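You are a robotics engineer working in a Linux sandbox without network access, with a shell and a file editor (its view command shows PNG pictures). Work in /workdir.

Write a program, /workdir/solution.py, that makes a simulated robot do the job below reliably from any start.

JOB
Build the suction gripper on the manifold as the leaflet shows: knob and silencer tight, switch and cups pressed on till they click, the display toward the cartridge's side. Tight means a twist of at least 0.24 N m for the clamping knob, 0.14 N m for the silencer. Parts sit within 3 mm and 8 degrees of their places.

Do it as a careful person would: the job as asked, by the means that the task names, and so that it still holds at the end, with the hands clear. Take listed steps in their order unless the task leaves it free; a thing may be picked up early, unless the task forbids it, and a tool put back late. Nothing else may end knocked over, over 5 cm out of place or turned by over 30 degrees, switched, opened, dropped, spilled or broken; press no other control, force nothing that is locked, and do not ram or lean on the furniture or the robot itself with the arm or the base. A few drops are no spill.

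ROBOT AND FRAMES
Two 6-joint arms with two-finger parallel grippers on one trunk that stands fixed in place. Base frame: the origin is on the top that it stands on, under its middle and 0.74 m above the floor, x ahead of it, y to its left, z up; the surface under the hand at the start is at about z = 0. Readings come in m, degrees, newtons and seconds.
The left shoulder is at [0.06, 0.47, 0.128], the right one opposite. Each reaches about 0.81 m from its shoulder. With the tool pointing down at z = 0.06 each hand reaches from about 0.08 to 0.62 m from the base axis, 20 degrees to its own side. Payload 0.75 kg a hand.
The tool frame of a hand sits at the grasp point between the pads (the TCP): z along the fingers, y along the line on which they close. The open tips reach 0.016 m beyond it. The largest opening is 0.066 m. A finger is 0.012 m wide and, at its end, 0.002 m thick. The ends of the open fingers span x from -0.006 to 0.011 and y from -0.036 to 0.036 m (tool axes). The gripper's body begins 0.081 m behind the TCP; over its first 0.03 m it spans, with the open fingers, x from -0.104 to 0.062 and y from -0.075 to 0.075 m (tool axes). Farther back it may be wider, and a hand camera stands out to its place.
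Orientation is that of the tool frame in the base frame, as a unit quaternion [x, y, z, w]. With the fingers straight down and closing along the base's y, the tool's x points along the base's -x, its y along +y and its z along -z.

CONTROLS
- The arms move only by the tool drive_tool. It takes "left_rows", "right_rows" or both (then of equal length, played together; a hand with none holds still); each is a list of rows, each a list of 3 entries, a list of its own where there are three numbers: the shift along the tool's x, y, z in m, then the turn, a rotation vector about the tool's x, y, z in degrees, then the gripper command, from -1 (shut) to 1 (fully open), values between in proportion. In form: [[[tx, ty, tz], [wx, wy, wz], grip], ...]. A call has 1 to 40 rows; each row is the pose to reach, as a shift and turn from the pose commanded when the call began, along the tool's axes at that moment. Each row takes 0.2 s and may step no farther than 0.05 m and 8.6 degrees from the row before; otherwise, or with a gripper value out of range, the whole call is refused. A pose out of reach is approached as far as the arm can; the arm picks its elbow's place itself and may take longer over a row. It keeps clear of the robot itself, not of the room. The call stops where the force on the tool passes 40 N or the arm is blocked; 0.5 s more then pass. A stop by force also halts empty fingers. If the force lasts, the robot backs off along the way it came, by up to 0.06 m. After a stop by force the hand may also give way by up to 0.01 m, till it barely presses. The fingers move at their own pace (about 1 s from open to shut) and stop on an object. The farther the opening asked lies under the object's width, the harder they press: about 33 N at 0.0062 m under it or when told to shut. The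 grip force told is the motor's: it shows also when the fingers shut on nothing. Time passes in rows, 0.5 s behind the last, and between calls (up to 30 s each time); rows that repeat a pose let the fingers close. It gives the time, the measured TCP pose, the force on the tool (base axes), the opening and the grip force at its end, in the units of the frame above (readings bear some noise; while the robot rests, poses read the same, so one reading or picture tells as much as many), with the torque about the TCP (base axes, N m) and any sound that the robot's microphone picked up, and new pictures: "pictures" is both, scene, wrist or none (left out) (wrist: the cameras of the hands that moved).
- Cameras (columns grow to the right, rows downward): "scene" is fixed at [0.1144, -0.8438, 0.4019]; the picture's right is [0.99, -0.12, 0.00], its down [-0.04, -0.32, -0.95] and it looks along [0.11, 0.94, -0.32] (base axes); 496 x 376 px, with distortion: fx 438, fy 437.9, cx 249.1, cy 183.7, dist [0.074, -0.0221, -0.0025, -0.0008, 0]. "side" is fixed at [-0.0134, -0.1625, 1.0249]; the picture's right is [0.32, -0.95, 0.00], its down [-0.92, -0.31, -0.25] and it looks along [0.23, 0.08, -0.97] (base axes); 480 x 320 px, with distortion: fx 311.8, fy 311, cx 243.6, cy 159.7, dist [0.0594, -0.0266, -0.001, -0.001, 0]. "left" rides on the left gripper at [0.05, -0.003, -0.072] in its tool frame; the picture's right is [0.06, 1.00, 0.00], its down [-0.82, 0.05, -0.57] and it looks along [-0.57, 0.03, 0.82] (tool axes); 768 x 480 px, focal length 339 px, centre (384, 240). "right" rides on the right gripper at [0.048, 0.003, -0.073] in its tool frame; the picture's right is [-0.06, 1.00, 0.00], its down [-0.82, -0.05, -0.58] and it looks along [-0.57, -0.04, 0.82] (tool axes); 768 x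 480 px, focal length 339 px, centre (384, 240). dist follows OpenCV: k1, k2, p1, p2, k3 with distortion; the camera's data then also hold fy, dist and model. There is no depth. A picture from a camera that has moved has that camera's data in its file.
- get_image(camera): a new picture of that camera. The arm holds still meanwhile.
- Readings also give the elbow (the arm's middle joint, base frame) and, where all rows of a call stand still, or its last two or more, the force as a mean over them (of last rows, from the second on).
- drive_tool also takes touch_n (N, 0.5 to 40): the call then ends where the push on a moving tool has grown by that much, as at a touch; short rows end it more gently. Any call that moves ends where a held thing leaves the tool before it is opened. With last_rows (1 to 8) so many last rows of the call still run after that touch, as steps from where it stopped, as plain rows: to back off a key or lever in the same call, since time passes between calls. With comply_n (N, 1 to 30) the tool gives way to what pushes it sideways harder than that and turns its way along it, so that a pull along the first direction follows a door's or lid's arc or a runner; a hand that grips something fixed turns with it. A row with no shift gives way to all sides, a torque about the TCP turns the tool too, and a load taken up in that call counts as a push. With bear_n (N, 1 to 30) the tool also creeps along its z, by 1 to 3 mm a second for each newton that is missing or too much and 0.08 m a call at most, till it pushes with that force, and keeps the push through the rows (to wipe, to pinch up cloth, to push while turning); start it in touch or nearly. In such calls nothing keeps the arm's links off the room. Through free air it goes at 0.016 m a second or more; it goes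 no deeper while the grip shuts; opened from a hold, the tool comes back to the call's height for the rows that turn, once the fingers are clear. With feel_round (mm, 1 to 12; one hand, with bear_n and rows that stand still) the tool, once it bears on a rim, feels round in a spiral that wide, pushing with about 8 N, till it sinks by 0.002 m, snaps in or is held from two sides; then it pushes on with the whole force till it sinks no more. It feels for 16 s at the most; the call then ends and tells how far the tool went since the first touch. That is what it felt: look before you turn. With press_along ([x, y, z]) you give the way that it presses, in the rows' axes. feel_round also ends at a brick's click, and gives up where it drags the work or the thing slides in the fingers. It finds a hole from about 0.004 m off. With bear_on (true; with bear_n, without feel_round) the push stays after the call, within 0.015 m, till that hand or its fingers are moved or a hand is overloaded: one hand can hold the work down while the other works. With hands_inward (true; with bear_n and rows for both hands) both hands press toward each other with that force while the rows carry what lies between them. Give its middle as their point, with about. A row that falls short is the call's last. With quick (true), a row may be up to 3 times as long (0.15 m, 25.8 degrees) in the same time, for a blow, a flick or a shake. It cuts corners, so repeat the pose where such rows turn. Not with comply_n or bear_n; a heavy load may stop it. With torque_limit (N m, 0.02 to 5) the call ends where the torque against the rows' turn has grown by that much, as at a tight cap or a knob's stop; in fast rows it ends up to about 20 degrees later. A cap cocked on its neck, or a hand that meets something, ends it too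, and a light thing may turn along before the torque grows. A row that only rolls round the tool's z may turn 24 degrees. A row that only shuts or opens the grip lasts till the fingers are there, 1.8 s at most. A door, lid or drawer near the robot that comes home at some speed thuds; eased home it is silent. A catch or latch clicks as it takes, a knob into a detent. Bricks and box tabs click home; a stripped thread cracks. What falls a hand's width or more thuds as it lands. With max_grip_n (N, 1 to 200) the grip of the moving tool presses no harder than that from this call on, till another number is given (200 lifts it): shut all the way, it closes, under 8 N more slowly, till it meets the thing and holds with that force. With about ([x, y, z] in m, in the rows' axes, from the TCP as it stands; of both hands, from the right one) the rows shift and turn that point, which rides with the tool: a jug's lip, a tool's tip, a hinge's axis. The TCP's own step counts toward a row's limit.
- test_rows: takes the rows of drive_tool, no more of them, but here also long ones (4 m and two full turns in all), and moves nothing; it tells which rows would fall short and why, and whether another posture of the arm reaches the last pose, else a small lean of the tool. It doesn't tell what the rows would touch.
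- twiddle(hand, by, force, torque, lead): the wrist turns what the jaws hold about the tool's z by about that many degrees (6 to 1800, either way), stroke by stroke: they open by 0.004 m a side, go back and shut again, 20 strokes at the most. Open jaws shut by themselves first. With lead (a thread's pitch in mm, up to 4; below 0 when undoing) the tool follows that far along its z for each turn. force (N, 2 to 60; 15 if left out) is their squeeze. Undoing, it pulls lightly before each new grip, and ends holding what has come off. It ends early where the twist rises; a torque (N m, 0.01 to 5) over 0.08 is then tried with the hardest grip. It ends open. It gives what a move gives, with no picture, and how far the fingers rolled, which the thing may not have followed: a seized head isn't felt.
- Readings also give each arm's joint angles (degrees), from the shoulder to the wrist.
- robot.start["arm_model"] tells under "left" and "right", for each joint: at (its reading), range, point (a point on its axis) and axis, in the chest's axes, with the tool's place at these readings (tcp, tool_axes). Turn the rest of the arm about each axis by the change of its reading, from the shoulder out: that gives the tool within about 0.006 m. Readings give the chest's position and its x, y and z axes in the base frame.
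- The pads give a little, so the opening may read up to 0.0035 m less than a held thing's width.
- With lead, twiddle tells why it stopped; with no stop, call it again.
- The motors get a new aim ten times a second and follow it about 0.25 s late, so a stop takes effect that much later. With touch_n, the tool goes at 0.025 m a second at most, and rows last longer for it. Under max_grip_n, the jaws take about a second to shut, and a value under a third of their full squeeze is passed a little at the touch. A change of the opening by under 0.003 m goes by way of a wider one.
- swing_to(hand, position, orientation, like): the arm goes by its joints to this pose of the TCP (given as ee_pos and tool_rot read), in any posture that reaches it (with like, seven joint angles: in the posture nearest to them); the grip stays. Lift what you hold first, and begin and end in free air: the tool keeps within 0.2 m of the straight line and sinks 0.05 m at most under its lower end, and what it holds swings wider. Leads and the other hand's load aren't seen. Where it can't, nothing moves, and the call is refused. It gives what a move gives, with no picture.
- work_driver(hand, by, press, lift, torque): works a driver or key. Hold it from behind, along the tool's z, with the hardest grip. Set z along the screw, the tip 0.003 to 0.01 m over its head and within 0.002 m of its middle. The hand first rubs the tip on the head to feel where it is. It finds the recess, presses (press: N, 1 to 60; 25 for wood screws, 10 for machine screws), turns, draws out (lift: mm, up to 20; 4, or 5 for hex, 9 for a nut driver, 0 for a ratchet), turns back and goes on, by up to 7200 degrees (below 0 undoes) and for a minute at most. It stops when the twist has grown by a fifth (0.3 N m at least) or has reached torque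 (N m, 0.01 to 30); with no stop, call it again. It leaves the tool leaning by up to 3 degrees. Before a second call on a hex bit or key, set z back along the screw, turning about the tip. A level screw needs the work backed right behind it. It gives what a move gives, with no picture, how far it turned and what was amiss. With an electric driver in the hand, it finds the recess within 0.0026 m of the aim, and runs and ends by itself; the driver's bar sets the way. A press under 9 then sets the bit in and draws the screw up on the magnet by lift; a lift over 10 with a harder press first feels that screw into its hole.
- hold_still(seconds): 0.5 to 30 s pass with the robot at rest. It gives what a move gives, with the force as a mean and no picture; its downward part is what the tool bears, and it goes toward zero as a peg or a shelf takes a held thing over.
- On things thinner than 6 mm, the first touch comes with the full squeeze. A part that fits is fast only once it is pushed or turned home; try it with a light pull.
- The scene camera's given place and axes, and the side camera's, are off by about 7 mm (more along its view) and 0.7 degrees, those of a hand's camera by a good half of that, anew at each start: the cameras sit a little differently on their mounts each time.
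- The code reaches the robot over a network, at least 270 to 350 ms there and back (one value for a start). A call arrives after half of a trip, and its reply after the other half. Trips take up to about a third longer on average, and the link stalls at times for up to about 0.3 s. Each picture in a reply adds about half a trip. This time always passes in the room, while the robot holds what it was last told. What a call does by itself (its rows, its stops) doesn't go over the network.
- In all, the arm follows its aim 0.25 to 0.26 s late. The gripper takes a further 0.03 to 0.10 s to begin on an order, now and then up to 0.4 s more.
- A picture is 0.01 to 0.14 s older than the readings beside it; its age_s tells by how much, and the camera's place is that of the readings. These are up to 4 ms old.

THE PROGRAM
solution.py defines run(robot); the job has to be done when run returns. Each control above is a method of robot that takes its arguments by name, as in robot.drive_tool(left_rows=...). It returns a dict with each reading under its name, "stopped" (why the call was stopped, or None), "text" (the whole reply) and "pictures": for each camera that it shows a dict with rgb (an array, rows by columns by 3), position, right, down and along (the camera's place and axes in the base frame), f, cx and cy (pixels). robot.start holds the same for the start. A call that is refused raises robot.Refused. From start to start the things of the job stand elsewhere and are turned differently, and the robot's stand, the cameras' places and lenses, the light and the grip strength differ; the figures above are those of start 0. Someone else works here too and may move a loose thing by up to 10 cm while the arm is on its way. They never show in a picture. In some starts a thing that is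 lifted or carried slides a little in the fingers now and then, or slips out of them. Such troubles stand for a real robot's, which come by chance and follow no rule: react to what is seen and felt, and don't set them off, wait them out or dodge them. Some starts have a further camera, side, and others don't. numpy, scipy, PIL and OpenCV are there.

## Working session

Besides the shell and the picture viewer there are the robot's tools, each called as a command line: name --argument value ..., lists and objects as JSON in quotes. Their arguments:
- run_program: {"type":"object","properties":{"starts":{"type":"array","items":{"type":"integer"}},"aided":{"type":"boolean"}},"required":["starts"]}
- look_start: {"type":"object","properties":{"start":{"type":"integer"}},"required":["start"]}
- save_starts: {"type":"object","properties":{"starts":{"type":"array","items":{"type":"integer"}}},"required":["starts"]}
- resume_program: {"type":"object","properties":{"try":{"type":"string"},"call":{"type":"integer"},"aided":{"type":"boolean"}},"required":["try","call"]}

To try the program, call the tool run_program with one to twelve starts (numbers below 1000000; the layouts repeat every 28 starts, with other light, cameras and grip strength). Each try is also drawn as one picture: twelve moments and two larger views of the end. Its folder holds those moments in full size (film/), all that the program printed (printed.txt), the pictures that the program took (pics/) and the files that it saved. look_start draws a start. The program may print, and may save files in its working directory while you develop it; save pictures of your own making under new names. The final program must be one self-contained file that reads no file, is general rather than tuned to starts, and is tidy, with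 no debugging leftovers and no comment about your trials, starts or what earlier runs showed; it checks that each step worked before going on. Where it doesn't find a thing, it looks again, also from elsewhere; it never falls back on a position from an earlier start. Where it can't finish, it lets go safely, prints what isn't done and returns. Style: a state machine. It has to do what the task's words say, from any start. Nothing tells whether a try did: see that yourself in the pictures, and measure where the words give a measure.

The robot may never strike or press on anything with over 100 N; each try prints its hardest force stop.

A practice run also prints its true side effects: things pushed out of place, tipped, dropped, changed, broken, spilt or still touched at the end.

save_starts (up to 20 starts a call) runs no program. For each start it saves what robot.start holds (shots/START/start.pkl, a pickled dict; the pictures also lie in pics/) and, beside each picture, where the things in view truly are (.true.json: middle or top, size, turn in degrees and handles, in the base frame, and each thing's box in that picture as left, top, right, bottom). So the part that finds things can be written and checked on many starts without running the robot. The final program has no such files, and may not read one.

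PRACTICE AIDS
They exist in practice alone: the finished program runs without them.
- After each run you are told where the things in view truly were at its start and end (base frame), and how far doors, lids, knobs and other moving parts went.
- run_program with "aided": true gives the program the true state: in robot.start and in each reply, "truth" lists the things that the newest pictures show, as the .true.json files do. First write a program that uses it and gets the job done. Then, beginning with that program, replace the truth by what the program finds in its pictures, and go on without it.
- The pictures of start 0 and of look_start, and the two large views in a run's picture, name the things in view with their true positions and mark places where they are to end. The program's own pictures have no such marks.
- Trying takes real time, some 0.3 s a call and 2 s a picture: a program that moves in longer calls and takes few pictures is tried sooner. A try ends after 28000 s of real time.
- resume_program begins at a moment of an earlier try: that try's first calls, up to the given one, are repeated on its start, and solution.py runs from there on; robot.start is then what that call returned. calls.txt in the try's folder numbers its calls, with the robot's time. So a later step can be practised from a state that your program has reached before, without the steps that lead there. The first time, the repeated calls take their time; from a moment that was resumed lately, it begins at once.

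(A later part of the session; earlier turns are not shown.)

```bash
cd /workdir && cat src/p8_job.py
```

```text
# ---------------------------------------------------------------- the state machine


class Job:
    """Each state is a method that does one step, checks it, and returns the next state."""

    SURVEY = ((540, 50, -90), (460, 70, 45), (300, 70, -45), (180, 120, -45), (180, 80, 45),
              (160, 30, 0), (220, 20, -45), (420, 20, 45), (380, 10, 45), (380, -10, 90))
    ROUND_MANIFOLD = ((230, 0, 30), (200, -60, 10), (190, -120, 0), (210, -45, 35), (190, 0, 0),
                      (210, 45, 35), (190, 60, 5), (190, 120, 0))
    PATIENCE, TWIST_ALLOWANCE, DITHER = 7, 0.14, (0, 0, -1.4, 1.4)

    def __init__(self, robot):
        self.robot = robot
        self.arms = [Arm(robot, side) for side in MIRROR]
        self.scene = Scene(self.arms)
        self.planner = Planner(self.arms, self.scene)
        self.arm, self.move, self.lost, self.views = None, None, None, []
        self.surveys = self.setbacks = self.moves = 0

    def run(self, state=None):
        state = state or self.survey
        while state:
            checkpoint(self, state)  #dbg
            try:
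                state = state()
            except (Setback, self.robot.Refused) as setback:
                print(f"Setback: {setback}.")
                say('SETBACK', setback)  #dbg
                self.setbacks += 1
                state = self.recover if self.setbacks < self.PATIENCE + 5 else None
        for kind, number in self.scene.open_seats():
            print(f"Not done: {kind.name} {number + 1} of {len(kind.seats)} is not mounted.")

    # -- looking round

    def use(self, arm):
        """Makes an arm the working one, and parks the other on its own side."""
        if self.arm is not arm:
            other = self.arms[1 - self.arms.index(arm)]
            other.travel(self.overhead(other, 300, 0))
        self.arm, arm.command_known = arm, False

    def overhead(self, arm, radius, azimuth, yaw=0):
        kinematics = arm.kinematics
        x, y, _ = kinematics.shoulder + heading(kinematics.sign * azimuth) * radius
        return kinematics.within_reach(tool_pose((x, y, 230), kinematics.sign * (azimuth + yaw)))

    def look_at(self, target, viewpoints):
        """Yields pictures of a target, clear of the fingers, from the viewpoints in reach."""
        kinematics = self.arm.kinematics
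        azimuth = bearing(target - kinematics.shoulder)
        terrain, hand = Terrain(self.scene, self.scene.solids()), np.concatenate(hand_points(OPEN))
        for distance, yaw, pitch in viewpoints:
            pose = (tool_pose(target, azimuth + yaw, pitch) @ turn(y=-22) @ shift(z=-distance)
                    @ turn(y=22) @ shift(-48, 0, 73))
            for lean in range(0, 60, 2):
                leaned = turned_about(pose, target, -lean * heading(azimuth + 90))
                leaned[2, 3] = max(leaned[2, 3], 150)
                if (kinematics.margin(leaned) > 1 and leaned[2, 2] < -0.7
                        and terrain.crowding(leaned[None], hand) == 0):
                    self.arm.travel(leaned)
                    yield self.arm.look()
                    break

    def survey(self):
        """Both hands take pictures of the whole table, from other angles at each new try."""
        self.views = []
        for arm in self.arms:
            self.use(arm)
            arm.gap = OPEN
            for radius, azimuth, yaw in self.SURVEY:
                arm.travel(self.overhead(arm, radius, azimuth, wrap(yaw + 80 * self.surveys, 240)))
                self.views.append(arm.look())
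                note('view', tag='survey')  #dbg
        self.surveys += 1
        return self.search if self.arm.wood is not None else self.calibrate

    def calibrate(self):
        scene, calibration = self.scene, self.scene.calibration
        for arm in self.arms:
            fits = {view: fit_fingers(view) for view in self.views if view.arm is arm}
            calibration.add_fingers(*max(fits.items(), key=lambda item: item[1].quality))
        calibration.solve()
        for view in self.views:
            view.place()
            if fit := spot_manifold(view):
                calibration.add_manifold(view, fit)
        say('spotted', [s[0].side for s in calibration.sightings])  #dbg
        if not calibration.sightings:
            return self.survey if self.surveys < 3 else self.finish
        calibration.solve()
        for arm in reversed(self.arms):
            self.use(arm)
            for view in self.look_at(apply(scene.manifold, Z_AXIS * TOP), self.ROUND_MANIFOLD):
                note('view', tag='calib')  #dbg
                self.views.append(view)
                fit = fit_manifold(view, scene.manifold, reaches=(14, 10, 6, 4, 3, 2.5))
                if fit.quality > 0.62 or (fit := spot_manifold(view)):
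                    calibration.add_manifold(view, fit)
                    calibration.solve()
        say('calibrated', [s[0].side[0] for s in calibration.sightings], calibration.place, np.array([length(m) for m, _ in calibration.equations()]).round(1))  #dbg
        note('cal', place=calibration.place, cal=[a.kinematics.calibration for a in self.arms], mount=[a.mount for a in self.arms])  #dbg
        for view in self.views:
            view.place()
        for arm in self.arms:
            arm.wood = table_colour([view for view in self.views if view.arm is arm])
        scene.map_borders(self.views)
        return self.search

    def search(self):
        self.scene.search(self.views)
        self.scene.map_clutter(self.views)
        TRUE_COMPARE(self.scene)  #dbg
        if not self.scene.missing():
            self.surveys = 0
        return self.choose

    def look_near(self):
        """Looks for a lost thing round the place where it last was."""
        place, self.lost = self.lost.middle * (1, 1, 0), None
        views = self.look_at(place, [(300, yaw, 0) for yaw in (-130, -45, 45, 130)])
        self.scene.search(list(views))
        TRUE_COMPARE(self.scene)  #dbg
        return self.choose

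    def inspect(self):
        """Looks at the switch from the side until it is clear where its display is."""
        switch, views = self.scene.loose(SWITCH)[0], []
        self.use(min(self.arms, key=lambda arm: length(arm.kinematics.shoulder - switch.middle)))
        for view in self.look_at(switch.middle, [(230, yaw, 25) for yaw in (0, 70, 140, -70, -140)]):
            views.append(view)
            if self.scene.sight(switch, [view], 12):
                self.scene.find_display(switch, views)
                if switch.side_known and len(views) > 1:
                    break
        if not switch.side_known:
            self.forget(switch, "did not show its display")
        return self.choose

    def choose(self):
        """Plans the next move, in the order of the leaflet."""
        scene, planner, self.move = self.scene, self.planner, None
        if not scene.open_seats():
            return self.review
        kind, number = scene.open_seats()[0]
        if self.setbacks < self.PATIENCE and scene.missing():
            if self.surveys < (2 if scene.loose(kind) else 4):
                return self.survey
        if self.setbacks >= self.PATIENCE or self.moves > 70 or not scene.loose(kind):
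            return self.finish
        if not all(thing.side_known for thing in scene.loose(kind)):
            return self.inspect
        clearings = (planner.next_move(thing, 0, may_mount=False) for thing in scene.loose()
                     if thing.kind is not kind and not scene.mounted(CROSS, 0)
                     and planner.in_the_way(thing))
        moves = (planner.next_move(thing, number) for thing in scene.loose(kind))
        self.move = next(filter(None, clearings), None) or min(
            filter(None, moves), key=lambda move: (not move.is_begun, move.cost), default=None)
        if not self.move:
            self.forget(scene.loose(kind)[0], "lies where no hand can take it")
        self.moves += 1
        say('PLAN', self.move.thing.kind.name, self.move.arm.side, 'seat', self.move.seat, 'cost', self.move.cost, np.array(self.move.info), 'from', self.move.thing.middle, 'to', self.move.goal[:3, 3])  #dbg
        return self.reach

    # -- picking and carrying

    def sighted(self, reach):
        """Looks at the thing that is to be picked; forgets it if it is no longer there."""
        if not self.scene.sight(self.move.thing, [self.arm.look()], reach):
            self.forget(self.move.thing, "is not where it was")

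    def reach(self):
        move, arm, thing = self.move, self.move.arm, self.move.thing
        self.use(arm)
        arm.gap = OPEN
        arm.travel(shift(z=25) @ move.grasp_pose @ shift(z=-55))
        self.sighted(16)
        top = apply(thing.pose, move.kind.shape.corners)[:, 2].max()
        above = shift(z=top + 22 - move.grasp_pose[2, 3])
        arm.gap = move.width + Stance.PLAY
        arm.glide(above @ move.grasp_pose)
        self.sighted(8)
        arm.steer(move.pinch, apply(above @ move.grasp_pose, move.pinch), (2, 2, 4))
        return self.grasp

    def grasp(self):
        move, arm, thing = self.move, self.arm, self.move.thing
        arm.glide(shift(z=3) @ move.grasp_pose, 10)
        self.sighted(5)
        arm.steer(move.pinch, apply(move.grasp_pose, move.pinch), (0.9, 0.9, 1.3))
        move.origin = thing.pose @ move.spin
        move.held = inverse(arm.pose) @ move.origin
        axis = move.held[:3, 2]
        move.held = turned_about(move.held, move.pinch, rotation_between(axis, axis * (1, 0, 1)))
        move.held[1, 3] -= move.pinch[1]
        arm.heard = ""
        arm.grip(0, max_grip_n=200)
        say('gripped', arm.opening, move.width)  #dbg
        if not -4.5 < arm.opening - move.width < 1:
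            raise Setback(f"the fingers did not close well on the {move.kind.name}")
        move.holding = True
        if move.is_begun:
            self.aim()
            return self.tighten if move.kind.torque else self.insert
        self.find_held(arm.look())
        return self.carry

    def find_held(self, view):
        """Sees how the part sits in the fingers, in which it may have slid."""
        move = self.move
        if view.opening < move.width / 2:
            raise Setback(f"the {move.kind.name} slipped out of the fingers")
        fit = fit_held(view, move.kind, view.tool @ move.held)
        say('held', fit.quality, fit.count, to_twist(shift(*-move.pinch) @ inverse(view.tool) @ fit.pose @ inverse(move.held) @ shift(*move.pinch)), 'open', view.opening)  #dbg
        note('view', tag='held', things=[(move.kind.name, fit.pose)], prior=view.tool @ move.held)  #dbg
        if fit.quality > 0.4:
            move.held = inverse(view.tool) @ fit.pose
        move.thing.pose = view.tool @ move.held
        TRUE_REPORT(self.scene, move.thing)  #dbg

    def carry(self):
        move, arm = self.move, self.arm
        arm.glide(shift(z=25) @ arm.pose, 10)
        arm.travel(move.tool_at(move.depth + 25))
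        return self.set_down if move.seat is None else self.align

    def set_down(self):
        move, arm = self.move, self.arm
        self.find_held(arm.look())
        arm.glide(move.tool_at(5), 8)
        arm.steer(move.foot, move.goal[:3, 3] - Z_AXIS * 0.7, (5, 5, 0.9), tries=3)
        move.thing.pose = shift(*(apply(arm.pose, move.foot) - move.goal[:3, 3])[:2]) @ move.goal
        return self.release

    # -- mounting

    def aim(self):
        """Sees the held part and its seat in one picture."""
        move, view = self.move, self.arm.look()
        self.find_held(view)
        seat = self.scene.see_seat(move.kind, move.seat, view)
        spin = bearing((inverse(seat) @ move.goal)[:3, 0])
        move.goal = seat @ turn(z=spin if move.kind.is_round else 90 * round(spin / 90))

    def align(self):
        """Brings the held part in line with its seat, just short of touching it."""
        move, arm, way = self.move, self.arm, abs(self.move.way)
        self.aim()
        arm.glide(move.tool_at(move.depth + 8), 6)
        arm.steer(move.foot, apply(move.goal, Z_AXIS * (move.depth + 7)), 1.2 + 1.5 * way)
        self.aim()
        least_sure = unit(np.cross(arm.pose[:3, 1], move.way))
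        target = apply(move.goal, Z_AXIS * (move.depth + 3.5)) + least_sure * self.DITHER[move.tries]
        for tolerance in (0.9, 1.2, 2):
            arm.steer(move.foot, target, 0.5 + 1.2 * way, tries=12)
            arm.relax()
            self.report('aligned')  #dbg
            if length((target - apply(arm.pose, move.foot)) * (1 - way)) < tolerance:
                return self.insert
        raise Setback(f"the {move.kind.name} did not come in line with its seat")

    def report(self, text):  #dbg
        say(text, to_twist(inverse(self.move.goal) @ self.arm.pose @ self.move.held), 'F', self.arm.force, 'open', self.arm.opening)  #dbg

    def height(self):
        """How far the held part is from its seat, along its way in."""
        return apply(inverse(self.move.goal) @ self.arm.pose, self.move.foot)[2]

    def push(self, distance, force, rows=3):
        """Sends the held part on toward its seat, and adds a force to that."""
        arm, foot, way = self.arm, self.move.foot, -self.move.goal[:3, 2]
        change = arm.step_for(way * distance, foot) + arm.strain_for(way * force, foot)
        arm.ramp(change, rows)
        self.report('pushed %.1f %.1f' % (distance, force))  #dbg

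    def wiggle(self, force):
        """Pushes the part's foot round to all sides, so that it slips off a rim."""
        move, arm = self.move, self.arm
        ways = heading(np.arange(10) * 45.0) @ move.goal[:3, :3].T
        strains = [arm.strain_for(way * force, move.foot) for way in ways]
        arm.drive([*(arm.command + strains), arm.command])
        self.report('wiggled')  #dbg

    def insert(self):
        """Sets the part into the mouth of its seat, with a light push."""
        kind = self.move.kind
        entered = kind.depth - (0.8 if kind.torque else 3.5)
        self.push(max(0, self.height() - kind.depth + 6), 2, 3)
        for force in (2.5, 4, 5.5):
            if self.height() > entered and "snap" not in self.arm.heard:
                self.wiggle(force)
        if self.height() > entered + 1 and "snap" not in self.arm.heard:
            raise Setback(f"the {kind.name} did not find its way in")
        return self.screw if kind.torque else self.slide if kind is CARTRIDGE else self.press

    def slide(self):
        """Slides the cartridge along its bore, shaking it free where it jams."""
        move, arm, jams = self.move, self.arm, 0
        while (before := self.height()) > 4:
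            target = move.tool_at(max(0, before - 12))
            change = arm.kinematics.readings_for(target) - arm.kinematics.readings_for(arm.pose)
            arm.ramp(change * (0.5 if jams else 1), 3)
            self.report('slid')  #dbg
            if self.height() > before - 2:
                self.wiggle(5)
            jams = jams + 1 if self.height() > before - 2 else 0
            if jams > 3:
                raise Setback("the cartridge jammed in its bore")
        return self.press

    def press(self):
        """Presses the part home, harder step by step, and checks how deep it sits."""
        arm, kind = self.arm, self.move.kind
        if kind is not CARTRIDGE:
            self.push(kind.depth - 6, 0, 2)
        for _ in range(round(kind.force / 5)):
            if "snap" in arm.heard:
                break
            self.push(0, 5, 2)
            if "snap" not in arm.heard and (kind.clicks or self.height() > 2):
                self.wiggle(3)
        if "snap" not in arm.heard if kind.clicks else kind.force and self.height() > 4:
            raise Setback(f"the {kind.name} did not go home")
        return self.release

    def screw(self):
        """Turns the part by one stroke, a short one if the wrist's axis is not the screw's."""
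        move, arm = self.move, self.arm
        move.strokes += 1
        if move.strokes > 45:
            raise Setback(f"the {move.kind.name} did not get tight")
        in_line = angle_between(-arm.pose[:3, 2], move.way) < 4 and abs(move.pinch[0]) < 3
        stroke = 280 if in_line else 100 if move.strokes > 1 else 45
        arm.relax(-1.5 * move.way)
        snug = arm.roll(min(stroke, 140 - arm.rolled), 8, torque_limit=0.12)
        self.regrip(-105 if snug else -140)
        return self.tighten if snug else self.screw

    def regrip(self, roll):
        """Lets go of a part on its thread, rolls the wrist back and takes it on its axis."""
        move, arm, kind = self.move, self.arm, self.move.kind
        arm.grip(move.width + Stance.PLAY)
        arm.roll(roll - arm.rolled, 23)
        move.held, target = inverse(kind.grasps[kind.pitches == 0][0]), kind.pinch + Z_AXIS * 2
        if move.strokes == 1 or arm.joints[2] < STEADY_ELBOW - 3:
            upright = turn(*rotation_between(-arm.pose[:3, 2], move.way)) @ arm.pose
            arm.glide(shift(*apply(move.goal, target) - apply(upright, move.pinch)) @ upright)
        arm.steer(move.pinch, apply(move.goal, target), (0.9, 0.9, 2.2))
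        arm.grip(0)
        say('  regrip', arm.opening, angle_between(-arm.pose[:3, 2], move.way))  #dbg
        if arm.opening < move.width - 6:
            raise Setback(f"the {kind.name} has left its thread")

    def tighten(self):
        """Turns on in small steps till the wrist shows the twist, with an allowance for friction."""
        arm, twists = self.arm, [0.0, 0.0]
        self.move.strokes += 1
        arm.relax()
        _S['log'].truth and (arm.look(), say('YAW', [t['yaw'] for t in true_things(self.move.kind.name)]))  #dbg
        for _ in range(18):
            arm.roll(2.5, 3)
            twists.append(arm.twist)
            if np.mean(twists[-3:]) > self.move.kind.torque + self.TWIST_ALLOWANCE:
                say('TIGHT', self.move.kind.name, np.array(twists), self.move.strokes)  #dbg
                return self.release
            if len(twists) > 8 and np.mean(twists[-6:]) < 0.11:
                break
        return self.screw

    def release(self):
        move, arm, thing = self.move, self.arm, self.move.thing
        if move.seat is not None:
            thing.seat, thing.pose = move.seat, self.scene.seat(move.kind, move.seat)
        move.holding = False
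        arm.relax()
        self.report('eased')  #dbg
        arm.grip(move.width + Stance.PLAY)
        self.report('let go')  #dbg
        arm.glide(shift(z=65) @ arm.pose)
        return self.check

    def check(self):
        """Looks whether the part has stayed where it was put, in doubt from more sides."""
        thing = self.move.thing
        self.arm.grip(OPEN)
        if thing.seat is None:
            self.sighted(12)
        else:
            view = self.arm.look()
            if self.scene.mounted(CROSS, 0):
                self.scene.see_cross(view)
            if not self.scene.seat_shows(thing, view):
                self.verify([thing])
            self.setbacks = 0
        TRUE_REPORT(self.scene, thing)  #dbg
        return self.choose

    def verify(self, things):
        """Looks at the build from several sides, and forgets a part that is not in its seat."""
        top, verdicts = apply(self.scene.manifold, Z_AXIS * 80), []
        for view in self.look_at(top, [(260, yaw, 30) for yaw in (-50, 0, 50)]):
            verdicts.append([self.scene.seat_shows(thing, view) for thing in things])
        for thing, verdict in zip(things, zip(*verdicts)):
            if False in verdict and True not in verdict:
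                self.forget(thing, "is not in its seat")

    # -- setbacks and the end

    def forget(self, thing, reason):
        self.scene.things.remove(thing)
        self.lost = thing
        raise Setback(f"the {thing.kind.name} {reason}")

    def recover(self):
        """Backs a held part out to try again or put it back; else lifts the empty hand clear."""
        move, arm = self.move, self.arm
        arm.grip(arm.gap)
        if move and move.holding and arm.opening > 4 and not move.strokes and move.tries < 6:
            move.tries += 1
            if length(apply(arm.pose, move.foot) - move.goal[:3, 3]) < move.depth + 20:
                arm.glide(shift(*move.way * (move.depth + 15 - self.height())) @ arm.pose, 8)
            if move.tries == len(self.DITHER):
                self.scene.failures.append(move.tool_at(0))
            if move.tries >= len(self.DITHER):
                move.goal, move.seat = move.origin, None
            return self.carry
        if move and move.holding:
            move.thing.pose, move.holding, self.lost = arm.pose @ move.held, False, move.thing
            self.scene.things.remove(move.thing)
        elif move and move.thing in self.scene.loose():
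            self.scene.failures.append(move.grasp_pose)
        arm.grip(max(arm.opening, move.width + Stance.PLAY if move else OPEN))
        arm.travel(shift(z=max(0, CLEAR - arm.pose[2, 3])) @ arm.pose)
        arm.gap = OPEN
        return self.look_near if self.lost else self.choose

    def review(self):
        self.verify(self.scene.things)
        return self.finish

    def finish(self):
        self.arm.travel(self.overhead(self.arm, 300, 0))


def run(robot):
    Job(robot).run()
```

```bash
cd /workdir && cat src/p5_arm.py src/p6_scene.py
```

```text
# ---------------------------------------------------------------- arm motion


class Setback(Exception):
    """A step did not work out."""


class Arm:
    """Drives one arm. The true pose comes from the readings; commands allow for soft joints.

    A joint sags under its load and sticks within a band of friction. For each joint, pull
    tells where in that band its command lies, from -1 to 1.
    """

    SOFTNESS = np.array([0.14, 0.155, 0.12, 0.6, 0.55, 0.6])
    STEERING = ([4], [0], [2], [0, 4], [2, 4], [0, 2], [0, 2, 4], [1], [0, 1], [1, 4], [0, 1, 4],
                [0, 1, 2])

    def __init__(self, robot, side):
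        self.robot, self.side = robot, side
        shoulder = np.add(robot.start["arm_model"][side]["point"][1], robot.start["chest position"])
        self.kinematics = Kinematics(side, np.round(shoulder * 1000))
        self.mount, self.wood, self.heard = None, None, ""
        self.read(robot.start)
        self.gap = self.opening
        self.guess_command()

    def read(self, reply):
        side = self.side
        self.heard += reply["text"]
        self.read_pose = shift(*np.array(reply[side + "_ee_pos"]) * 1000)
        self.read_pose[:3, :3] = Rotation.from_quat(reply[side + "_tool_rot"]).as_matrix()
        self.opening = reply[side + "_opening"] * 1000
        self.force = np.array(reply[side + "_wrist_force"])  #dbg
        self.twist = -np.dot(reply[side + "_wrist_torque"], self.read_pose[:3, 2])
        joints = np.delete(reply[side + "_joint angles"], 2)
        rows = self.kinematics.levers(joints, np.zeros(3))
        miss = self.read_pose[:3, 3] - self.kinematics.forward(joints)[:3, 3]
        self.joints = joints + np.linalg.solve(rows @ rows.T + 10 * np.eye(6), rows @ miss)
        self.pose = self.kinematics.correction(self.joints) @ self.read_pose

    def friction(self, joints):
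        """Each joint's sag, and half the width of its band of friction."""
        load = self.kinematics.gravity(joints)
        return self.SOFTNESS * load, np.array([0.15, 0.15, 0.1, 0.17, 0.24, 0.2]) + 0.092 * abs(load)

    def drive(self, commands, **options):
        """Sends commands, given as joint angles, as the rows of one call."""
        rows, back = [], inverse(self.kinematics.forward(self.command))
        for command in commands:
            twist = to_twist(back @ self.kinematics.forward(command))
            rows.append([(twist[:3] / 1000).tolist(), twist[3:].tolist(),
                         float(np.clip(2 * self.gap / OPEN - 1, -1, 1))])
        reply = self.robot.drive_tool(**{self.side + "_rows": rows}, **options)
        self.read(reply)
        moved = np.any(np.array(commands) != self.command)
        for command in commands:
            band = self.friction(command)[1]
            self.pull = np.clip(self.pull + wrap(command - self.command) / band, -1, 1)
            self.command = command
        note('drive', side=self.side, command=self.command, known=self.command_known, pose=self.pose, joints=self.joints, pull=self.pull)  #dbg
        if reply["stopped"] or "out of reach" in reply["text"]:
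            self.guess_command()
            if moved:
                raise Setback(f"the {self.side} arm stopped short")
        return reply

    def guess_command(self):
        """After the robot has changed its aim by itself, takes it to be where the tool is."""
        self.command = self.kinematics.solve(self.read_pose) - self.friction(self.joints)[0]
        self.pull, self.command_known = np.zeros(6), False

    def set_command(self):
        """In free air, gives the arm an absolute aim, from which later rows count."""
        command = self.commands_for([self.kinematics.within_reach(self.pose)])[0]
        pose = self.kinematics.forward(command)
        self.read(self.robot.swing_to(
            hand=self.side, position=(pose[:3, 3] / 1000).tolist(),
            orientation=Rotation.from_matrix(pose[:3, :3]).as_quat().tolist(),
            like=np.insert(self.joints, 2, 0).tolist()))
        self.command, self.command_known = command, True

    def commands_for(self, poses):
        """The commands that make the tool truly pass through the given poses."""
        last, pull, commands = self.joints, self.pull, []
        for pose in poses:
            joints = self.kinematics.readings_for(pose)
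            sag, band = self.friction(joints)
            pull = np.clip(pull + (joints - last) / 0.08, -1, 1)
            commands.append(joints - sag + pull * band)
            last = joints
        return commands

    def follow(self, poses, pace=40.0):
        """Moves the tool through true poses, by at most pace mm a row, easing in and out."""
        keys = [self.kinematics.forward(key) for key in [self.command, *self.commands_for(poses)]]
        steps = [to_twist(inverse(a) @ b) for a, b in zip(keys, keys[1:])]
        spans = [max(length(step[:3]) / pace, length(step[3:]) / 8, 1e-6) for step in steps]
        marks = np.r_[0, np.cumsum(spans)]
        speeds = np.r_[0.5, np.ones(int(marks[-1])), 0.4, 0.1]
        rows = []
        for mark in np.cumsum(speeds) / speeds.sum() * marks[-1]:
            index = min(np.searchsorted(marks, mark) - 1, len(steps) - 1)
            share = (mark - marks[index]) / spans[index]
            rows.append(self.kinematics.solve(keys[index] @ from_twist(steps[index] * share)))
        for first in range(0, len(rows), 21):
            self.drive(rows[first:first + 21])

    def line(self, start, end):
        """Poses along a straight line, with the tool set as at its end wherever the arm can."""
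        count = int(length(end[:3, 3] - start) / 15) + 1
        offsets = np.linspace(start - end[:3, 3], 0, count + 1)[1:]
        return [self.kinematics.within_reach(shift(*offset) @ end) for offset in offsets]

    def glide(self, pose, pace=15.0):
        self.follow(self.line(self.pose[:3, 3], pose), pace)

    def travel(self, pose):
        """Goes up, across at a height that clears everything, and down to the pose."""
        def raised(low):
            return shift(z=max(0, CLEAR - low[2, 3])) @ low

        way = self.line(self.pose[:3, 3], raised(self.pose))
        if not self.command_known:
            self.follow(way, 25)
            self.set_command()
            way = [self.kinematics.within_reach(self.pose)]
        way += self.kinematics.sweep(way[-1], self.kinematics.within_reach(raised(pose)), 1)
        self.follow(way + self.line(way[-1][:3, 3], pose))

    def step_for(self, move, point):
        """The change of the waist's, shoulder's and wrist's commands that moves a tool point."""
        chosen, step = [0, 1, 4], np.zeros(6)
        levers = self.kinematics.levers(self.joints, point)
        step[chosen] = np.linalg.solve(levers[chosen].T, move)
        slack = (np.sign(step) - self.pull) * self.friction(self.joints)[1]
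        return np.where(abs(step) * length(levers) > 0.7, step + slack, 0)

    def steer(self, point, target, tolerance, tries=10):
        """Brings a point of the tool to a target, within a tolerance along each base axis.

        It moves the fewest and smoothest joints that will do, and notes by how much each one's
        command has to lead for it to move either way. That lead is capped, so a hand that has
        met something does not go on to press hard.
        """
        sag, band = self.friction(self.joints)
        lead, most = self.command - self.joints, 1.7 * band + 0.25
        idle = np.clip(-sag, lead - band, lead + band)
        leads = lead + (np.array([[-1], [1]]) - self.pull) * band * 0.62
        for attempt in range(tries):
            miss = target - apply(self.pose, point)
            scale = np.multiply(tolerance, 1 + 0.12 * attempt)
            say('  steer', miss, self.pull[:5])  #dbg
            if length(miss / scale) < 1:
                break
            levers = self.kinematics.levers(self.joints, point) / scale
            for chosen in self.STEERING:
                step = np.linalg.lstsq(levers[chosen].T, miss / scale)[0]
                if length(miss / scale - step @ levers[chosen]) < 0.65 and abs(step).max() < 1.3:
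                    break
            before, command, ways = self.joints, self.command.copy(), np.sign(step)
            used = (step > 0).astype(int), chosen
            command[chosen] = before[chosen] + leads[used] + step * min(0.85, 8 / length(miss))
            self.ramp(command - self.command, 1)
            stuck = (self.joints - before)[chosen] * ways < 0.04
            self.pull[chosen] = np.where(stuck, self.pull[chosen], ways)
            leads[used] = (self.command - self.joints)[chosen] + stuck * ways * band[chosen] * 0.12
            leads = np.clip(leads, idle - most, idle + most)
        return target - apply(self.pose, point)

    def relax(self, force=np.zeros(3)):
        """Aims the joints at the middle of their friction, so a shaken hand stays in its place."""
        command = self.joints - self.friction(self.joints)[0] + self.strain_for(force, np.zeros(3))
        self.ramp(command - self.command, 2)
        self.pull = np.zeros(6)

    def strain_for(self, force, point):
        """The change of the commands that makes a point of the tool push with a force."""
        torque = np.degrees(self.kinematics.levers(self.joints, point) @ force) / 1000
        return torque * (self.SOFTNESS + np.r_[0, self.kinematics.calibration[6:10], 0])

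    def ramp(self, change, rows):
        self.drive([self.command + change * share for share in np.linspace(0, 1, rows + 1)[1:]])

    @property
    def rolled(self):
        return self.kinematics.sign * self.command[5]

    def roll(self, angle, step, **options):
        """Rolls the wrist clockwise by an angle; tells whether the call was stopped."""
        rows = [[[0, 0, 0], [0, 0, float(part)], float(2 * self.gap / OPEN - 1)]
                for part in np.linspace(0, angle, int(abs(angle) / step) + 2)[1:]]
        reply = self.robot.drive_tool(**{self.side + "_rows": rows}, **options)
        self.read(reply)
        self.command = np.r_[self.command[:5], self.command[5] + self.kinematics.sign * angle]
        if reply["stopped"]:
            self.guess_command()
        say('  roll', angle, self.kinematics.sign * self.joints[5], self.pose[:3, 3], 'T', self.twist, 'F', self.force, self.opening)  #dbg
        return bool(reply["stopped"])

    def grip(self, gap, **options):
        self.gap = gap
        self.drive([self.command] * 2, **options)

    def look(self):
        return View(self, self.drive([self.command], pictures="wrist")["pictures"][self.side])
# ---------------------------------------------------------------- what stands where

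CELL = 2.0
TABLE = (-160, -650, 0) + np.dstack([*np.mgrid[:450, :650] * CELL, np.zeros((450, 650))])


def table_cells(points):
    cells = ((points[..., :2] - TABLE[0, 0, :2]) / CELL + 0.5).astype(np.int32)
    return np.clip(cells, 0, np.array(TABLE.shape[:2], np.int32) - 1)


def table_colour(views):
    ground = TABLE[130:330:4, 100:550:4]
    pixels = [view.sample(view.smooth, ground)[view.sample(np.uint8(view.clear), ground) > 0]
              for view in views]
    return np.float32(np.median(np.concatenate(pixels), 0))


class Thing:
    """A part; seat is the number of the seat that it is mounted on, or None while it is loose."""

    def __init__(self, kind, pose):
        self.kind, self.pose, self.seat = kind, pose, None
        self.side_known = kind is not SWITCH

    @property
    def middle(self):
        return apply(self.pose, self.kind.shape.middle)


class Scene:
    """What is known about the table."""

    def __init__(self, arms):
        self.calibration, self.things, self.failures = Calibration(arms), [], []
        self.leaflet, self.clutter = np.zeros((2, *TABLE.shape[:2]))
        self.fixtures = [(Shape([cone(0, 110, 52, 52, DARK), cone(0, 400, 30, 30)]), np.eye(4))]
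        self.in_reach = np.zeros(TABLE.shape[:2], bool)
        for arm in arms:
            foot = shift(*arm.kinematics.shoulder[:2])
            base = [cone(0, 14, 108, 108, DARK), cone(0, 200, 70, 70, DARK),
                    box((-220, 0), (-108, 108), (0, 14), DARK)]
            self.fixtures.append((Shape(base), foot))
            self.in_reach |= (length(TABLE - foot[:3, 3]) < 700) & (abs(TABLE[..., 1]) < 590)

    @property
    def manifold(self):
        return self.calibration.manifold

    def seat(self, kind, number):
        cross = kind in (PLUNGER, CUP) and self.mounted(CROSS, 0)
        frame = cross.pose @ inverse(CROSS.seats[0]) if cross else self.manifold
        return frame @ kind.seats[number]

    def mounted(self, kind, number):
        return next((t for t in self.things if t.kind is kind and t.seat == number), None)

    def loose(self, kind=None):
        return [t for t in self.things if t.seat is None and kind in (None, t.kind)]

    def open_seats(self):
        return [(kind, number) for kind in KINDS for number in range(len(kind.seats))
                if not self.mounted(kind, number)]

    def missing(self):
        """The kinds of which fewer parts are known than the build needs."""
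        return [kind for kind in KINDS
                if sum(thing.kind is kind for thing in self.things) < len(kind.seats)]

    def solids(self, *without):
        things = [(t.kind.shape, t.pose) for t in self.things if t not in without]
        return things + self.fixtures + ([] if MANIFOLD in without else [(MANIFOLD, self.manifold)])

    def reserved(self):
        """The space that the rest of the build will take up, the cartridge's way in too."""
        solids = [(kind.shape, self.seat(kind, number)) for kind, number in self.open_seats()]
        if not self.mounted(CARTRIDGE, 0):
            solids.append((Shape([box((-150, -32), (-32, 32), (0, 50))]), self.manifold))
        return solids

    def shares(self, views, level, colours):
        """For each cell at a level, the share of the views that show one of the colours there."""
        ground = TABLE + Z_AXIS * level
        votes, total = np.zeros((2, *TABLE.shape[:2]), np.float32)
        for view in views:
            known = view.outline(self.solids(), 3)
            colours_seen = np.maximum(view.colours, known * HIDDEN)
            seen = view.sample(colours_seen, ground, cv2.INTER_NEAREST, HIDDEN)
            weight = (seen != HIDDEN) * (300 / length(ground - view.eye)) ** 4
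            votes += weight * np.isin(seen, colours)
            total += weight
        return votes / (total + 0.05)

    def map_borders(self, views):
        """Maps the table's edge behind the robot, and the leaflet behind the manifold."""
        covered = np.uint8(self.shares(views, 0, range(WOOD)) > 0.6)
        floor, leaflet = (cv2.morphologyEx(covered * side, cv2.MORPH_OPEN, np.ones((21, 51)))
                          for side in (TABLE[..., 0] < 0, TABLE[..., 0] > self.manifold[0, 3] + 60))
        self.in_reach &= cv2.dilate(floor, disc(5)) == 0
        self.leaflet = np.minimum(np.cumsum(np.maximum.accumulate(leaflet), 0) * CELL * 1.9, 270)
        if leaflet.any():
            hull = TABLE[tuple(cv2.convexHull(np.argwhere(leaflet).astype(np.int32))[:, 0].T)]
            self.fixtures.append((Shape([Piece(np.r_[hull, hull + Z_AXIS], WHITE)]), np.eye(4)))

    def map_clutter(self, views):
        """Maps the holders, and whatever else is low and no known part."""
        covered = self.shares(views, 14, range(WOOD)) > 0.6
        self.clutter = cv2.morphologyEx(np.uint8(covered), cv2.MORPH_OPEN, disc(4)) * 17.0

    def search(self, views):
        """Looks in some views for the parts that are missing."""
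        for colour in sorted({kind.shape.colours[0] for kind in self.missing()}):
            kinds = [kind for kind in self.missing() if kind.shape.colours[0] == colour]
            finds = []
            for spot in self.spots(views, colour, min(kind.shape.radius for kind in kinds)):
                if len(near := self.nearest_views(views, spot + Z_AXIS * 15)) > 1:
                    things = [self.examine(kind, spot, near) for kind in kinds]
                    finds += [(rating, thing, near) for thing in things
                              if (rating := self.sight(thing, near, 4))]
            for _, thing, near in sorted(finds, key=lambda find: -find[0]):
                say('  find', thing.kind.name, _, thing.middle)  #dbg
                is_new = all(length(thing.middle - known.middle) > 12 for known in self.things)
                if is_new and thing.kind in self.missing() and self.sight(thing, near, 4):
                    self.things.append(self.best_rest(thing.kind, thing.pose, near))
        self.search_seat(views)

    def spots(self, views, colour, radius):
        """The places on the table where the views agree most on a small patch of a colour."""
        levels = (18, 40, 62) if colour == WHITE else (10,)
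        shares = np.mean([self.shares(views, level, [colour]) for level in levels], 0)
        patch, around = (cv2.GaussianBlur(shares, (0, 0), radius / CELL / n) for n in (4, 1))
        cells = peaks((patch - around) * self.in_reach * (self.leaflet < 10), 0.04, 9)
        return TABLE[tuple(cells[:12].T)]

    def search_seat(self, views):
        """Looks whether a missing part has stayed on the seat that it was meant for."""
        kind, number = self.open_seats()[0]
        if kind in self.missing():
            seat = self.seat(kind, number)
            near = self.nearest_views(views, apply(seat, kind.pinch + Z_AXIS * 10))
            fits = [self.fit(Thing(kind, seat @ shift(z=height)), near)
                    for height in range(1, kind.depth + 1, 3)]
            fit = max(fits, key=lambda fit: fit.quality)
            say('seat search', kind.name, fit.quality, fit.count, near and Match(near, kind.shape, [fit.pose], 2).merit)  #dbg
            if (fit.quality > 0.48 and fit.count > 50
                    and Match(near, kind.shape, [fit.pose], 2).merit > 0):
                self.things.append(Thing(kind, fit.pose))

    def nearest_views(self, views, point):
        solids = self.solids()
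        near = sorted([view for view in views if length(view.eye - point) < 600],
                      key=lambda view: length(view.eye - point))
        points = point + np.r_[heading(np.arange(4) * 90) * 12, [Z_AXIS * 12]]
        return list(itertools.islice((v for v in near if v.sees(points, solids).sum() > 2), 4))

    def examine(self, kind, spot, views):
        """The best guess at a part that rests in any way near a spot, maybe on a low thing."""
        match = Match(views[:3], kind.shape, shift(*spot) @ kind.lies, 24, self.solids())
        poses = [shift(z=lift) @ match.pose for lift in (0, 7, 15)]
        return Thing(kind, Match(views, kind.shape, poses, 10, self.solids()).pose)

    def best_rest(self, kind, pose, views):
        """Weighs the ways in which a found part may rest, on the table or on a low thing."""
        thing = Thing(kind, pose)
        spot, rated = shift(*thing.middle[:2]), [(self.sight(thing, views, 4) - 0.25, thing)]
        for number, rest in enumerate(kind.rests[:4]):
            lies = kind.lies[length(kind.lies[:, 2] - rest[2]) < 0.01]
            end_for_end = lies[:, :2, 2] @ pose[:2, 2] < -1e-6
            for group in filter(len, (lies[~end_for_end], lies[end_for_end])):
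                match = Match(views[:3], kind.shape, spot @ group, 32, self.solids())
                for lift in (0, 7, 15):
                    thing = Thing(kind, shift(z=lift) @ match.pose)
                    rating = self.sight(thing, views, 8) - lift / 80 - 0.08 * (number > 0)
                    if rating > 1.55:
                        return thing
                    rated.append((rating, thing))
        return max(rated, key=lambda pair: pair[0])[1]

    def fit(self, thing, views):
        return Fit(views, thing.kind.shape, thing.pose, shift(*thing.middle),
                   (2, 2, 2, 0.3, 0.3, 1), self.solids(thing))

    def sight(self, thing, views, reach):
        """Corrects a loose thing's pose by some views; tells how well they show it, if at all."""
        shape, others = thing.kind.shape, self.solids(thing)
        upright = abs(thing.pose[2, 2]) > 0.97
        yaws = [0] if upright and thing.kind.is_round else [0, -6, 6]
        poses = [turned_about(thing.pose, thing.middle, Z_AXIS * yaw) for yaw in yaws]
        match = Match(views, shape, poses, reach, others)
        plain = match.merit > (0.45 if shape.colours[0] in (WHITE, DARK) else 0.25)
        pose = match.pose if plain else thing.pose
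        tilt = 0.3 if upright and thing.kind is not CROSS else 3
        fit = Fit(views, shape, pose, shift(*apply(pose, shape.middle)),
                  (3, 3, 1.5, tilt, tilt, max(yaws) + 0.1), others, (6, 4, 3, 2))
        len(views) == 1 and say('sight', thing.kind.name, match.merit, fit.quality, fit.count, apply(match.pose, shape.middle) - thing.middle, fit.twist)  #dbg
        len(views) == 1 and note('view', tag='sight', things=[(thing.kind.name, fit.pose)])  #dbg
        sharp = fit.quality > 0.55 and fit.count > 40 * len(views)
        if not (sharp or plain and fit.quality > (0.4 if len(views) == 1 else 0.25)):
            return 0
        thing.pose = fit.pose
        return max(match.merit, 0) + fit.quality

    def find_display(self, switch, views):
        """Turns the switch's pose so that the display lies on the face that shows green."""
        ys, zs = np.meshgrid(np.arange(-7, 8), [28, 30, 32, 34, 14, 16, 18, 20])
        evidence = np.array([0.0, -0.3, 0.0, -0.3])
        for quarter, view in itertools.product(range(4), views):
            pose = switch.pose @ turn(z=90 * quarter)
            patch = apply(pose, np.dstack([0 * ys - 13.8 + quarter % 2 * 2, ys, zs]))
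            facing = unit(patch[0, 7] - view.eye) @ pose[:3, 0]
            if facing > 0.15 and view.sees(patch.reshape(-1, 3), self.solids(switch)).all():
                green = np.log(view.sample(view.smooth, patch) + 12.0) @ (-1, 2, -1)
                contrast = (green[:4].mean() - green[4:].mean()) / 0.09 - 1
                evidence[quarter] += facing * np.clip(contrast, -1, 2)
        switch.pose = switch.pose @ turn(z=90 * evidence.argmax())
        switch.side_known = evidence.max() > np.sort(evidence)[-2] + 0.28
        say('display', evidence)  #dbg

    def see_seat(self, kind, number, view):
        """Where a view shows a seat, going by the manifold or by the part that bears it."""
        bearer = (self.mounted(PLUNGER, number) if kind is CUP else
                  self.mounted(CROSS, 0) if kind in (KNOB, PLUNGER) else None)
        shape, pose = (bearer.kind.shape, bearer.pose) if bearer else (MANIFOLD, self.manifold)
        seat, others = self.seat(kind, number), self.solids(bearer or MANIFOLD)
        mouth = shift(*apply(seat, Z_AXIS * kind.depth))
        offsets = [np.zeros(3), *heading(np.arange(4) * 90) * 2]
        fits = [Fit([view], shape, shift(*offset) @ pose, mouth, (2, 2, 0.5, 0.3, 0.3, 1), others,
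                    (8, 5, 3, 2)) for offset in offsets]
        fit = max(fits, key=lambda fit: fit.quality - length((fit.pose - pose)[:3, 3]) / 40)
        say('base', fit.quality, fit.count, to_twist(inverse(mouth) @ fit.pose @ inverse(pose) @ mouth), np.array([f.quality for f in fits]))  #dbg
        note('view', tag='base', things=[(bearer.kind.name if bearer else 'manifold', fit.pose)])  #dbg
        return fit.pose @ inverse(pose) @ seat if fit.quality > 0.45 else seat

    def see_cross(self, view):
        """Notes how far the cross plate has turned within its play on the boss."""
        cross = self.mounted(CROSS, 0)
        fit = Fit([view], CROSS.shape, cross.pose, cross.pose, (2, 2, 1, 0.3, 0.3, 3),
                  self.solids(cross), (10, 8, 5, 3, 2))
        say('cross', fit.quality, fit.count, fit.twist)  #dbg
        if fit.quality > 0.6 and fit.count > 60:
            cross.pose = cross.pose @ turn(z=fit.twist[5])

    def seat_shows(self, thing, view):
        """Whether a view shows a mounted part where it belongs; None if it cannot tell."""
        fit = self.fit(thing, [view])
        say('in seat', thing.kind.name, fit.quality, fit.count, fit.twist)  #dbg
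        note('view', tag='check', things=[(thing.kind.name, fit.pose)])  #dbg
        return None if fit.count < 25 else bool(fit.quality > 0.48 and length(fit.twist[:3]) < 4.5)
```

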